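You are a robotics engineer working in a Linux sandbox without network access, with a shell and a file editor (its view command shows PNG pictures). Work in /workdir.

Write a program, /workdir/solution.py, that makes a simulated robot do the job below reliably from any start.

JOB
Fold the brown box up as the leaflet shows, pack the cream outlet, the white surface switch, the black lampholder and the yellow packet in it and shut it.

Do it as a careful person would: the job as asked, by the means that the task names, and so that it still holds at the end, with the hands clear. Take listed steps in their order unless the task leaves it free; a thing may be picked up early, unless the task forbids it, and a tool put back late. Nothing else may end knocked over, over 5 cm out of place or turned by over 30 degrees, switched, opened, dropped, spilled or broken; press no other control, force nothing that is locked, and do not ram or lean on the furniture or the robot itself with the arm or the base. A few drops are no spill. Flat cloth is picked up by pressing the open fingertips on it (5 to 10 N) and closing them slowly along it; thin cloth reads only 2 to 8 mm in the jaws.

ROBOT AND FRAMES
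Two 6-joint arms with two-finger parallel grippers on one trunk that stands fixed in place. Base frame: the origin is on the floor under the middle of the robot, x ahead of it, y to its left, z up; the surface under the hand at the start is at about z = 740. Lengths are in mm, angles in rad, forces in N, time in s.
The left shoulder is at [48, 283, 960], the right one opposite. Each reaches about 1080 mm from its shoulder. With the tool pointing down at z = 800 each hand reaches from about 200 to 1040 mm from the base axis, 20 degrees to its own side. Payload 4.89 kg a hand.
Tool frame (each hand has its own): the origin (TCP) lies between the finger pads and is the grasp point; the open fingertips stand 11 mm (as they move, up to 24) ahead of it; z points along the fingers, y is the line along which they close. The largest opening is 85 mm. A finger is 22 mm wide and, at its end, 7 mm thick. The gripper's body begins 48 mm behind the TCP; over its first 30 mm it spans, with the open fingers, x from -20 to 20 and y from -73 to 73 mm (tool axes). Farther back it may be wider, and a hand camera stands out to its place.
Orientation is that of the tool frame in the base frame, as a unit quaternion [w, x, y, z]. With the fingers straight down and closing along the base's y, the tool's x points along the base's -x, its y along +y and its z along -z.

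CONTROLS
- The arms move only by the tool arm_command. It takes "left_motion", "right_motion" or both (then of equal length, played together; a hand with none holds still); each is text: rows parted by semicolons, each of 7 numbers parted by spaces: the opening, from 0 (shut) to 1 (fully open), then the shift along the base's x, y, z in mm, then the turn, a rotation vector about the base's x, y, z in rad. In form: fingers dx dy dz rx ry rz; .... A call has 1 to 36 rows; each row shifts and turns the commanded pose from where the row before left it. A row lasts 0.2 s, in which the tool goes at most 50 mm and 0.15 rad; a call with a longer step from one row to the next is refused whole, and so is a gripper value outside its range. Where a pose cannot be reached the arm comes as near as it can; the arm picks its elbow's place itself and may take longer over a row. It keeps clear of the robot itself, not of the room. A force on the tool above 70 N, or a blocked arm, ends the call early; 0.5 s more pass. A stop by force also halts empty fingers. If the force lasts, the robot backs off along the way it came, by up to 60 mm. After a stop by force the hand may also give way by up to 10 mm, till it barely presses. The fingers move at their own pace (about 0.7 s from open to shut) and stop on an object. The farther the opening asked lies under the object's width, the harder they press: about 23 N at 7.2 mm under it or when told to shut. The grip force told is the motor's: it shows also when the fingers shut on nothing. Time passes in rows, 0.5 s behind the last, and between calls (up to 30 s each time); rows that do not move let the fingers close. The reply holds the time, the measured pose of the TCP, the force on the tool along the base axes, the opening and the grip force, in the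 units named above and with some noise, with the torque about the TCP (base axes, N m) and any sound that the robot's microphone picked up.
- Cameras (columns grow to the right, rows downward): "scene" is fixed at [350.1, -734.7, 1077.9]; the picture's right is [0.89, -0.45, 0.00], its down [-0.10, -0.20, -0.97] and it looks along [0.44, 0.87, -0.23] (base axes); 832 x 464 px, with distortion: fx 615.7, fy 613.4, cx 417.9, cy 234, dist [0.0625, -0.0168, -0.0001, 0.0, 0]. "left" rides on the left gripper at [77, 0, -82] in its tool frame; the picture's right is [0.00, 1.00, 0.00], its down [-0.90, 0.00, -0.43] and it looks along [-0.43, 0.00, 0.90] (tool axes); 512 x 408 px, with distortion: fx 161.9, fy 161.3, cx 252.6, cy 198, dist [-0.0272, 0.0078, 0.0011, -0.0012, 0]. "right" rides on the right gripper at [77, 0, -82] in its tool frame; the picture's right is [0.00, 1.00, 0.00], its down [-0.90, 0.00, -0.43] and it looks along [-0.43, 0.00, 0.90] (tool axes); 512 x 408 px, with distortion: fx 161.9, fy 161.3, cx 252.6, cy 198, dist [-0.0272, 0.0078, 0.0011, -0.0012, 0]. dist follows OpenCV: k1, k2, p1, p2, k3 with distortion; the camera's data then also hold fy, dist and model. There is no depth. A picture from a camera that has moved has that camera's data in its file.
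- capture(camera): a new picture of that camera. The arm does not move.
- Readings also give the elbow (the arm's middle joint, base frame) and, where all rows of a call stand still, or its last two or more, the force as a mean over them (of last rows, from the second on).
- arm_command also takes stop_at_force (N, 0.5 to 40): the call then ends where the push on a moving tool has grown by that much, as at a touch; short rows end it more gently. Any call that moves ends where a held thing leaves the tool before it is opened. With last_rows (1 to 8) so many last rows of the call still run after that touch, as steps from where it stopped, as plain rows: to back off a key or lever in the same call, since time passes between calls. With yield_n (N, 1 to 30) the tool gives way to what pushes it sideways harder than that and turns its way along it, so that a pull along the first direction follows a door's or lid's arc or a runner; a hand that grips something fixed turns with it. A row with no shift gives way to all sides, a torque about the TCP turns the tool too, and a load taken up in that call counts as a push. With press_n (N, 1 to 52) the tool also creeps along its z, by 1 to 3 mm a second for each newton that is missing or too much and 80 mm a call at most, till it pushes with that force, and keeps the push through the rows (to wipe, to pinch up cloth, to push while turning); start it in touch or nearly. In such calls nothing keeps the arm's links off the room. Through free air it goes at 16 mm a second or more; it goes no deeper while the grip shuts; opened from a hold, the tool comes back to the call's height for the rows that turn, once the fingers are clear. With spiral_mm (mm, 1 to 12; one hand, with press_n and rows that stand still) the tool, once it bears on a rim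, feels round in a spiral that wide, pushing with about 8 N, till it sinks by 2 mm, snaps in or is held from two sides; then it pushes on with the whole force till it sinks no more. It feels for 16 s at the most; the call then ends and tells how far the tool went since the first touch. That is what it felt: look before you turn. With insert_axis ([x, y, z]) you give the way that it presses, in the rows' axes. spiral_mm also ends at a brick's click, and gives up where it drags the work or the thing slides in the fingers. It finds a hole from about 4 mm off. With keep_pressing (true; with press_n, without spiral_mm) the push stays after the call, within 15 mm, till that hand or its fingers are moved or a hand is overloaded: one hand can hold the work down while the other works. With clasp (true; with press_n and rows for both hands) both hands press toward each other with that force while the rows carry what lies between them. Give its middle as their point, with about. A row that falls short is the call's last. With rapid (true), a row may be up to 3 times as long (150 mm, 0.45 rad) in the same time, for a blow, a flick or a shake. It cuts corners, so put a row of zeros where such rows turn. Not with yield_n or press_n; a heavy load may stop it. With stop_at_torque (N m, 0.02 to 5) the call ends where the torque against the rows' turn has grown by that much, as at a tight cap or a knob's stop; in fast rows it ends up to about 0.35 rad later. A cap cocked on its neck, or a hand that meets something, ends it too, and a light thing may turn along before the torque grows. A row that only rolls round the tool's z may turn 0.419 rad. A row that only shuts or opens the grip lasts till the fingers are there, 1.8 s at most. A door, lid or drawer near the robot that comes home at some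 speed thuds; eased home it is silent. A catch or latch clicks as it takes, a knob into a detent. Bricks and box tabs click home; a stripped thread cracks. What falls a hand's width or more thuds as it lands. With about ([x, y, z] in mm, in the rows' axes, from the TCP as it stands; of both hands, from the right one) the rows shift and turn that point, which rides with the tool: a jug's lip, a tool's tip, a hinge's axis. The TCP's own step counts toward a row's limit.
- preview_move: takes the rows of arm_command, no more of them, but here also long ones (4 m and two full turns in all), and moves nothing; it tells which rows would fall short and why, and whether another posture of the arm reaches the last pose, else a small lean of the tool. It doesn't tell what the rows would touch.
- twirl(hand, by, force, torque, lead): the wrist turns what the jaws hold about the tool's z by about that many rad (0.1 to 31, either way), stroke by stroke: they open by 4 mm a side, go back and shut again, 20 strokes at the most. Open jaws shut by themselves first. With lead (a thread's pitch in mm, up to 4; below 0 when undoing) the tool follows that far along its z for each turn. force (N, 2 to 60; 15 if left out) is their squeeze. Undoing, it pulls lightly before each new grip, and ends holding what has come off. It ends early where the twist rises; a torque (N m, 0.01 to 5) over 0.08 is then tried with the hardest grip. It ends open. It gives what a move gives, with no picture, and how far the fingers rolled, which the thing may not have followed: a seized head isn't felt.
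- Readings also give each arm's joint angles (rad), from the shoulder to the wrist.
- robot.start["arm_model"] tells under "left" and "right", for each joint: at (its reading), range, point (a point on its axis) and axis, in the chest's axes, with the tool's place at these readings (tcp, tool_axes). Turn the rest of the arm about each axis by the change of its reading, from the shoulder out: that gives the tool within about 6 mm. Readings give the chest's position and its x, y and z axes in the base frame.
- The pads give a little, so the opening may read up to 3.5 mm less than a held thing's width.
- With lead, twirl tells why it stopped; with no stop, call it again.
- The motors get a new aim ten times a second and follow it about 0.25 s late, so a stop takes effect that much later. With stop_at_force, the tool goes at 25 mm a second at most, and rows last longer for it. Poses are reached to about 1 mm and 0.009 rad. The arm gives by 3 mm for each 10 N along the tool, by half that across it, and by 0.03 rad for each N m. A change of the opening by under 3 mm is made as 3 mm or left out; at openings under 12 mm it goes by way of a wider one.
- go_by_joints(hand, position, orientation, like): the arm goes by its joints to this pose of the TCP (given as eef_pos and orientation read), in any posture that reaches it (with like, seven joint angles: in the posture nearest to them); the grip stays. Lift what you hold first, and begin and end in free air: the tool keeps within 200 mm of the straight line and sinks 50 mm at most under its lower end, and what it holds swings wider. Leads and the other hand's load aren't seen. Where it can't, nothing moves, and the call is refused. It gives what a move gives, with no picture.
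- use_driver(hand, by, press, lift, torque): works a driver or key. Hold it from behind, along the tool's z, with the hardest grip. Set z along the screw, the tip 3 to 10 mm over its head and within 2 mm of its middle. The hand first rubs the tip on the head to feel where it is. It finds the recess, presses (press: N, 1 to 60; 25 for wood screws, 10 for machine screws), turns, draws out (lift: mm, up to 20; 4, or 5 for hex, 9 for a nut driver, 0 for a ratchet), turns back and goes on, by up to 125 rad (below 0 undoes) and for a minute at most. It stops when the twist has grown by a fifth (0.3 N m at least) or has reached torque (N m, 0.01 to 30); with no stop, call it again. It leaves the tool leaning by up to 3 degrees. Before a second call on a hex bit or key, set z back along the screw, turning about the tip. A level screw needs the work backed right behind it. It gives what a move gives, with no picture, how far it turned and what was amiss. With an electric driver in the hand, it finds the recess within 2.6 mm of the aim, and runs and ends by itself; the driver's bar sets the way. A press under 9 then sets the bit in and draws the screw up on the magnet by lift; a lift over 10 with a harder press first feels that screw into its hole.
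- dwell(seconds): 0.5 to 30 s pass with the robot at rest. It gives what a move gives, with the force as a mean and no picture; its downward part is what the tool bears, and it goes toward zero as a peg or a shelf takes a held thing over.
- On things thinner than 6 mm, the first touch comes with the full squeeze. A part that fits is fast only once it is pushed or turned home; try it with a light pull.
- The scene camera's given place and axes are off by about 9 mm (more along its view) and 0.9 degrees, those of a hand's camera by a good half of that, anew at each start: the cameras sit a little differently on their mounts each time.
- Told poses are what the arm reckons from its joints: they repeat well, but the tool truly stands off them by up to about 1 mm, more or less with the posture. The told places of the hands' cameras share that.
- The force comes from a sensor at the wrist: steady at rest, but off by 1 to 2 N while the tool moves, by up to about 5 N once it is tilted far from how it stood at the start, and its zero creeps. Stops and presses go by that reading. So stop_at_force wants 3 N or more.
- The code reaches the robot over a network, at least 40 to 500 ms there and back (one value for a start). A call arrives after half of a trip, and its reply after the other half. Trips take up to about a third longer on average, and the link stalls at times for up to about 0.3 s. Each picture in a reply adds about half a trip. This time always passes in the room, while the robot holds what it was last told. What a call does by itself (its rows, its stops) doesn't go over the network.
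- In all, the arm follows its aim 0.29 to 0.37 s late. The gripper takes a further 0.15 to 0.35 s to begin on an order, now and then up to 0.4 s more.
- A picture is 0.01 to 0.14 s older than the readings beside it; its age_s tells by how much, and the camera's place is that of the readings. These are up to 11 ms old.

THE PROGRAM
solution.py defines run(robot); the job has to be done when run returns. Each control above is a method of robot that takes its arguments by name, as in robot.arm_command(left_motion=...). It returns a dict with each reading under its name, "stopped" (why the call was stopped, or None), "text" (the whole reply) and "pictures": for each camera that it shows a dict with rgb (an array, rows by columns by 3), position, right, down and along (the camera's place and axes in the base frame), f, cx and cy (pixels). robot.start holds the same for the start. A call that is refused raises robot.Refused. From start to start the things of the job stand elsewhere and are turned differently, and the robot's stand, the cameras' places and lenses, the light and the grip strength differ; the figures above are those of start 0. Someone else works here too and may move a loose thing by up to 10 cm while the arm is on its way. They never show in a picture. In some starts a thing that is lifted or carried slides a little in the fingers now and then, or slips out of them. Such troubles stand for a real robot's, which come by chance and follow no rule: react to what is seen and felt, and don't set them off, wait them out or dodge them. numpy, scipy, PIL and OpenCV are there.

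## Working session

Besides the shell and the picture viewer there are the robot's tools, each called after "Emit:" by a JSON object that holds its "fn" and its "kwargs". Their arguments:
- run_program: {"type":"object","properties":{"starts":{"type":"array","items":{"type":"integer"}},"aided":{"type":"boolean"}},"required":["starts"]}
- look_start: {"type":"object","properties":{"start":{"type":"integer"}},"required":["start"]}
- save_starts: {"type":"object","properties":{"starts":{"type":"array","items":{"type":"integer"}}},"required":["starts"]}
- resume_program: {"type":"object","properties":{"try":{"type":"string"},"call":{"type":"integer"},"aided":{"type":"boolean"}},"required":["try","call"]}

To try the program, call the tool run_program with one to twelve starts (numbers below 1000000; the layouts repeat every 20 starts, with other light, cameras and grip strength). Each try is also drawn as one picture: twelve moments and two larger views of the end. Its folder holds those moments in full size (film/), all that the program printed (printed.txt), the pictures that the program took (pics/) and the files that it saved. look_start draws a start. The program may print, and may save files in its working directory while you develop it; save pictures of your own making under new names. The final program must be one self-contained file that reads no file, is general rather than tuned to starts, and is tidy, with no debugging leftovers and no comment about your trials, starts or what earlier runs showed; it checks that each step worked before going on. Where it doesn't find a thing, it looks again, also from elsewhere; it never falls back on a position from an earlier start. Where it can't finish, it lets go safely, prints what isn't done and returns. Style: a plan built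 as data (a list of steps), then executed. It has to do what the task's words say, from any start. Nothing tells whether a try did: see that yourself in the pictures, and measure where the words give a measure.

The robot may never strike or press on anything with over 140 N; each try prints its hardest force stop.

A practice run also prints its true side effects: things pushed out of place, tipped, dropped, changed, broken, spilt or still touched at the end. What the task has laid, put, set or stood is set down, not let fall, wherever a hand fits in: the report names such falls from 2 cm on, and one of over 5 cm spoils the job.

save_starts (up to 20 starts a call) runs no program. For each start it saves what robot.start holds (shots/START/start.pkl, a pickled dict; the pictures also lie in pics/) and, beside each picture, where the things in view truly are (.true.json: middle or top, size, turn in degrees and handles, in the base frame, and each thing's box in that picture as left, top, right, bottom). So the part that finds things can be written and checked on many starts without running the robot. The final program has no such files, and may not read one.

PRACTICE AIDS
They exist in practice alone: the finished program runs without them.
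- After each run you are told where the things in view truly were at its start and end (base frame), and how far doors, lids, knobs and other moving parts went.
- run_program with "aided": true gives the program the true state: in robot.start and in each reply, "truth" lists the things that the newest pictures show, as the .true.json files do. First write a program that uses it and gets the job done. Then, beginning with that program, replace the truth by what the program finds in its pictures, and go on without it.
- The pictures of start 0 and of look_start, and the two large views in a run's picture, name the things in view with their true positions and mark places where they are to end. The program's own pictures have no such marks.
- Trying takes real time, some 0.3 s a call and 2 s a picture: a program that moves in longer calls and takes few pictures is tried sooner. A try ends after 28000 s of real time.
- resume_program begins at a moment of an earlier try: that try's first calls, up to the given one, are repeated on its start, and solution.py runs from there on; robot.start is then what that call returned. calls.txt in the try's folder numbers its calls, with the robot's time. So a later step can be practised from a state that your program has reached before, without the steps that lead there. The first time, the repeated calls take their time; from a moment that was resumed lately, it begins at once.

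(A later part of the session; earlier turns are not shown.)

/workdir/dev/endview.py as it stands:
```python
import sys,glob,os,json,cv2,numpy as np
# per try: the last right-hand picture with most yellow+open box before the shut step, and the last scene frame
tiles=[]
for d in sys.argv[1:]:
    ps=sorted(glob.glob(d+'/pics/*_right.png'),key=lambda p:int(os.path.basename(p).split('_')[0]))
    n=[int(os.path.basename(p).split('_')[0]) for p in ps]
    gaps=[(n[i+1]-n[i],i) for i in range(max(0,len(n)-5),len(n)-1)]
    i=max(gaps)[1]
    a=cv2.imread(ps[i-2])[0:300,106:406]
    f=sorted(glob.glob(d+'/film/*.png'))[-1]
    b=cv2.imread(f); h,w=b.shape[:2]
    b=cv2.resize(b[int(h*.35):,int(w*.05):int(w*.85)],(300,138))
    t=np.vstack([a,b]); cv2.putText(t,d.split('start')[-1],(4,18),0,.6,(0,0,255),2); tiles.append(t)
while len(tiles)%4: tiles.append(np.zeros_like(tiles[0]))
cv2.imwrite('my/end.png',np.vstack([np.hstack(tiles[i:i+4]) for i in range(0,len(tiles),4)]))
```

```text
start 823: the program ran to its end; ended at 1557 s after 650 calls; force stops 0; side effects: none; picture: runs/107_start823/film.png
truly, at the start (base frame, mm): brown box middle [683.0, 255.0, 741.0], turned -106.0 degrees; cream outlet middle [698.0, -27.0, 765.0], turned -21.0 degrees; brown box inside top [684.0, 255.0, 743.0], turned -106.0 degrees; white surface switch middle [784.0, -59.0, 763.0], turned -21.0 degrees; black lampholder middle [660.0, -125.0, 766.0], turned -21.0 degrees; yellow packet middle [746.0, -158.0, 761.0], turned -21.0 degrees; brown box front wall middle [581.0, 285.0, 741.0], turned to -0.0 degrees (shut 90.0, open 0.0); brown box wall top middle [554.0, 293.0, 741.0], turned to -0.0 degrees (shut 90.0, open 0.0); brown box inner wall middle [528.0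, 301.0, 741.0], turned to -0.0 degrees (shut 90.0, open 0.0); brown box right front ear middle [547.0, 174.0, 741.0], turned to -0.0 degrees (shut 90.0, open 0.0); brown box right side middle [650.0, 144.0, 741.0], turned to 0.0 degrees (shut 90.0, open 0.0); brown box left front ear middle [612.0, 397.0, 741.0], turned to -0.0 degrees (shut 90.0, open 0.0); brown box left side middle [716.0, 367.0, 741.0], turned to 0.0 degrees (shut 90.0, open 0.0); brown box back wall middle [785.0, 225.0, 741.0], turned to -0.0 degrees (shut 90.0, open 0.0); brown box right back ear middle [752.0, 114.0, 741.0], turned to 0.0 degrees (shut 90.0, open 0.0); brown box left back ear middle [817.0, 337.0, 741.0], turned to 0.0 degrees (shut 90.0, open 0.0)
truly, at the end (base frame, mm): brown box middle [589.0, 164.0, 741.0], turned -83.0 degrees; brown box left lid wing middle [581.0, 251.0, 771.0], turned to 90.2 degrees (shut 90.0, open 0.0); brown box right lid wing middle [601.0, 78.0, 771.0], turned to 91.0 degrees (shut 90.0, open 0.0); brown box left side middle [578.0, 255.0, 766.0], turned to 89.2 degrees (shut 90.0, open 0.0); brown box right side middle [599.0, 73.0, 766.0], turned to 89.2 degrees (shut 90.0, open 0.0); brown box right front ear middle [518.0, 93.0, 766.0], turned to 89.6 degrees (shut 90.0, open 0.0); brown box wall top middle [511.0, 155.0, 791.0], turned to 89.5 degrees (shut 90.0, open 0.0); brown box lid middle [594.0, 165.0, 790.0], turned to 90.7 degrees (shut 90.0, open 0.0); brown box lid flap middle [518.0, 156.0, 770.0], turned to 89.4 degrees (shut 90.0, open 0.0); brown box front wall middle [508.0, 155.0, 766.0], turned to 89.4 degrees (shut 90.0, open 0.0); brown box back wall middle [670.0, 173.0, 766.0], turned to 89.5 degrees (shut 90.0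, open 0.0); small black board middle [722.0, -90.0, 745.0], turned -21.0 degrees
truly, parts that move: brown box front wall turns from 90 (shut) to 0 (open) degrees: -0 at the start, -0 to 91.3 on the way, 89.4 at the end; brown box wall top turns from 90 (shut) to 0 (open) degrees: -0 at the start, -0.1 to 97 on the way, 89.5 at the end; brown box inner wall turns from 90 (shut) to 0 (open) degrees: -0 at the start, -0.6 to 108.9 on the way, 89.7 at the end; brown box right front ear turns from 90 (shut) to 0 (open) degrees: -0 at the start, -0 to 155.5 on the way, 89.6 at the end; brown box right side turns from 90 (shut) to 0 (open) degrees: 0 at the start, 0 to 130.9 on the way, 89.2 at the end; brown box left front ear turns from 90 (shut) to 0 (open) degrees: -0 at the start, -1 to 155.4 on the way, 89.6 at the end; brown box left side turns from 90 (shut) to 0 (open) degrees: 0 at the start, 0 to 134.7 on the way, 89.2 at the end; brown box back wall turns from 90 (shut) to 0 (open) degrees: -0 at the start, -0 to 90.5 on the way, 89.5 at the end
done: raise the right side
done: raise the left side
done: turn in the left ears
done: turn in the right ears
done: raise the front wall
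done: roll in the inner wall
done: raise the back wall
done: lay the lid down
done: fold the flap
done: fold the left wing
done: fold the right wing
done: stand the lid up
done: pack the cream outlet
done: pack the white surface switch
done: pack the black lampholder
done: pack the yellow packet
done: shut the lid
```

```bash
cd /workdir && python dev/endview.py runs/107_start8* && cmp solution.py my/solution_v107.py && echo same && grep -hv '^done:' runs/107_start8*/printed.txt | wc -l
```

```text
same
0
```

View /workdir/my/end.png

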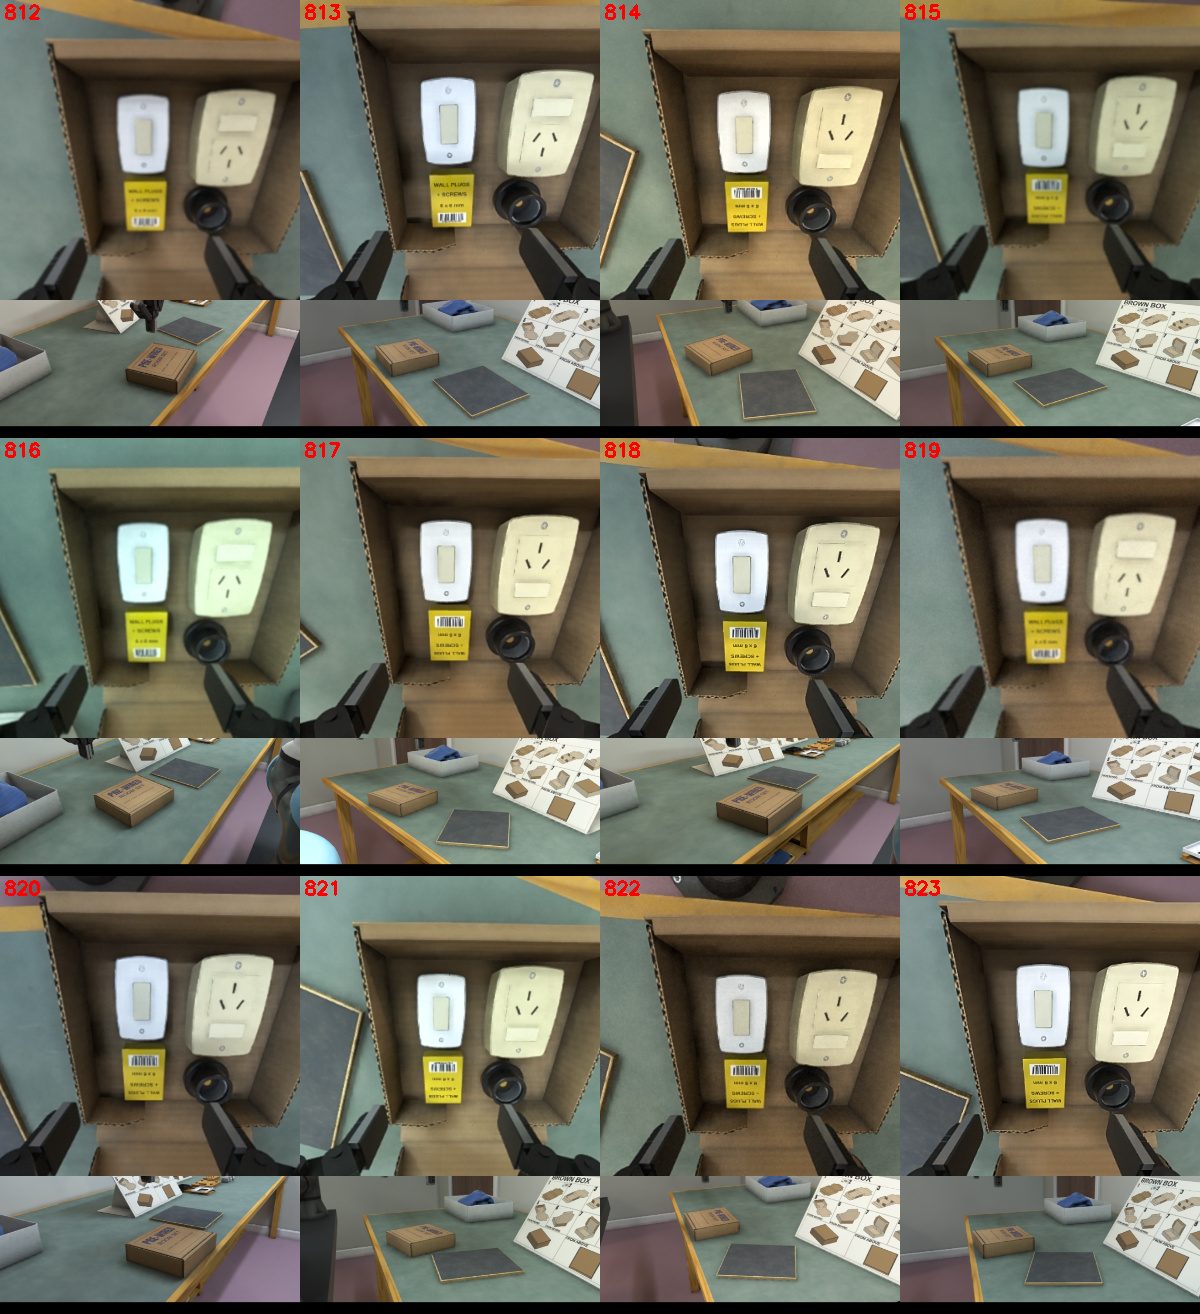

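View /workdir/runs/107_start819/film.png

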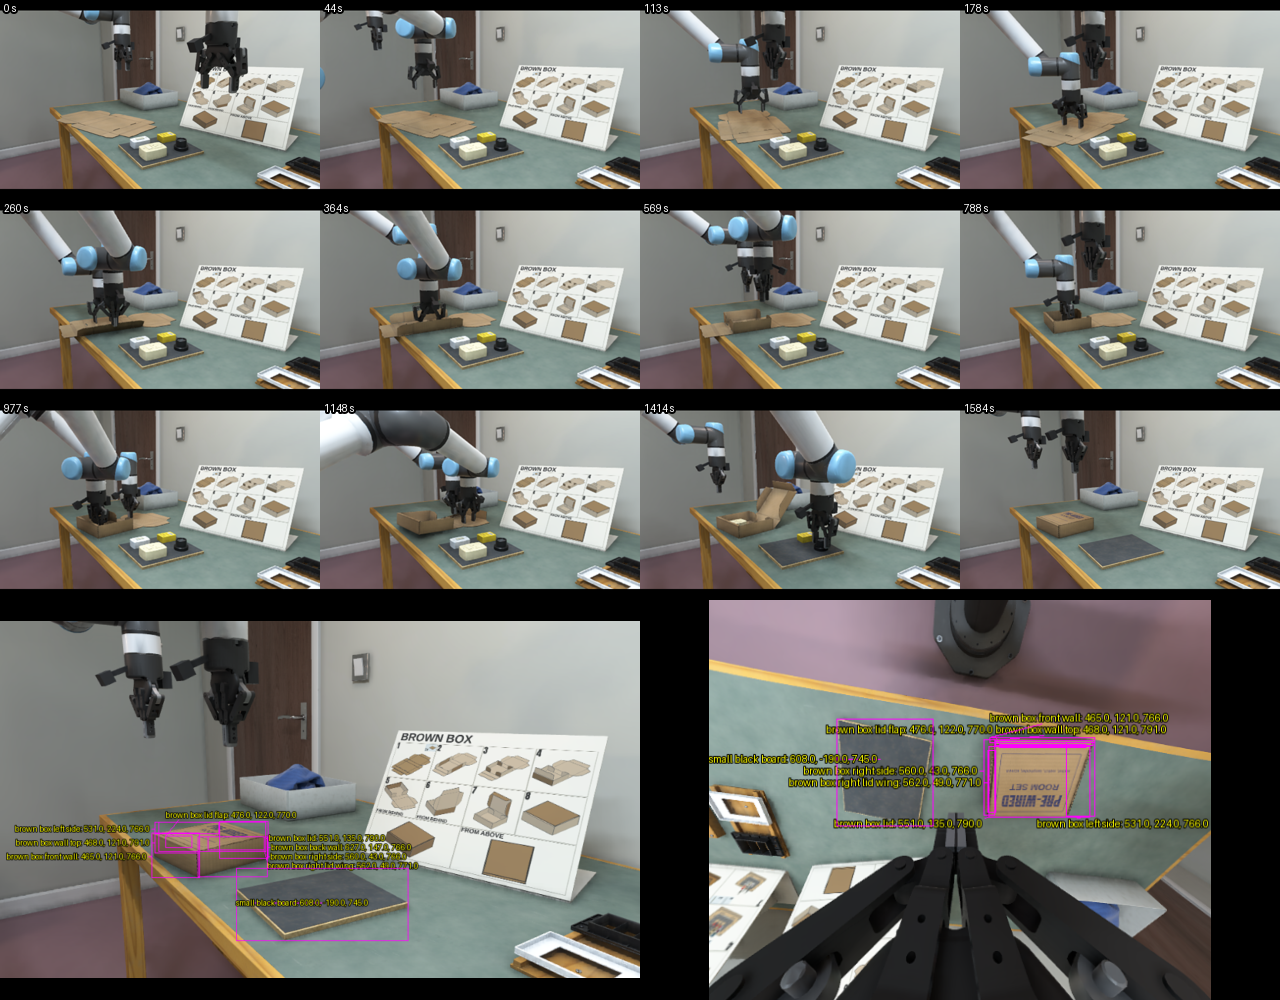

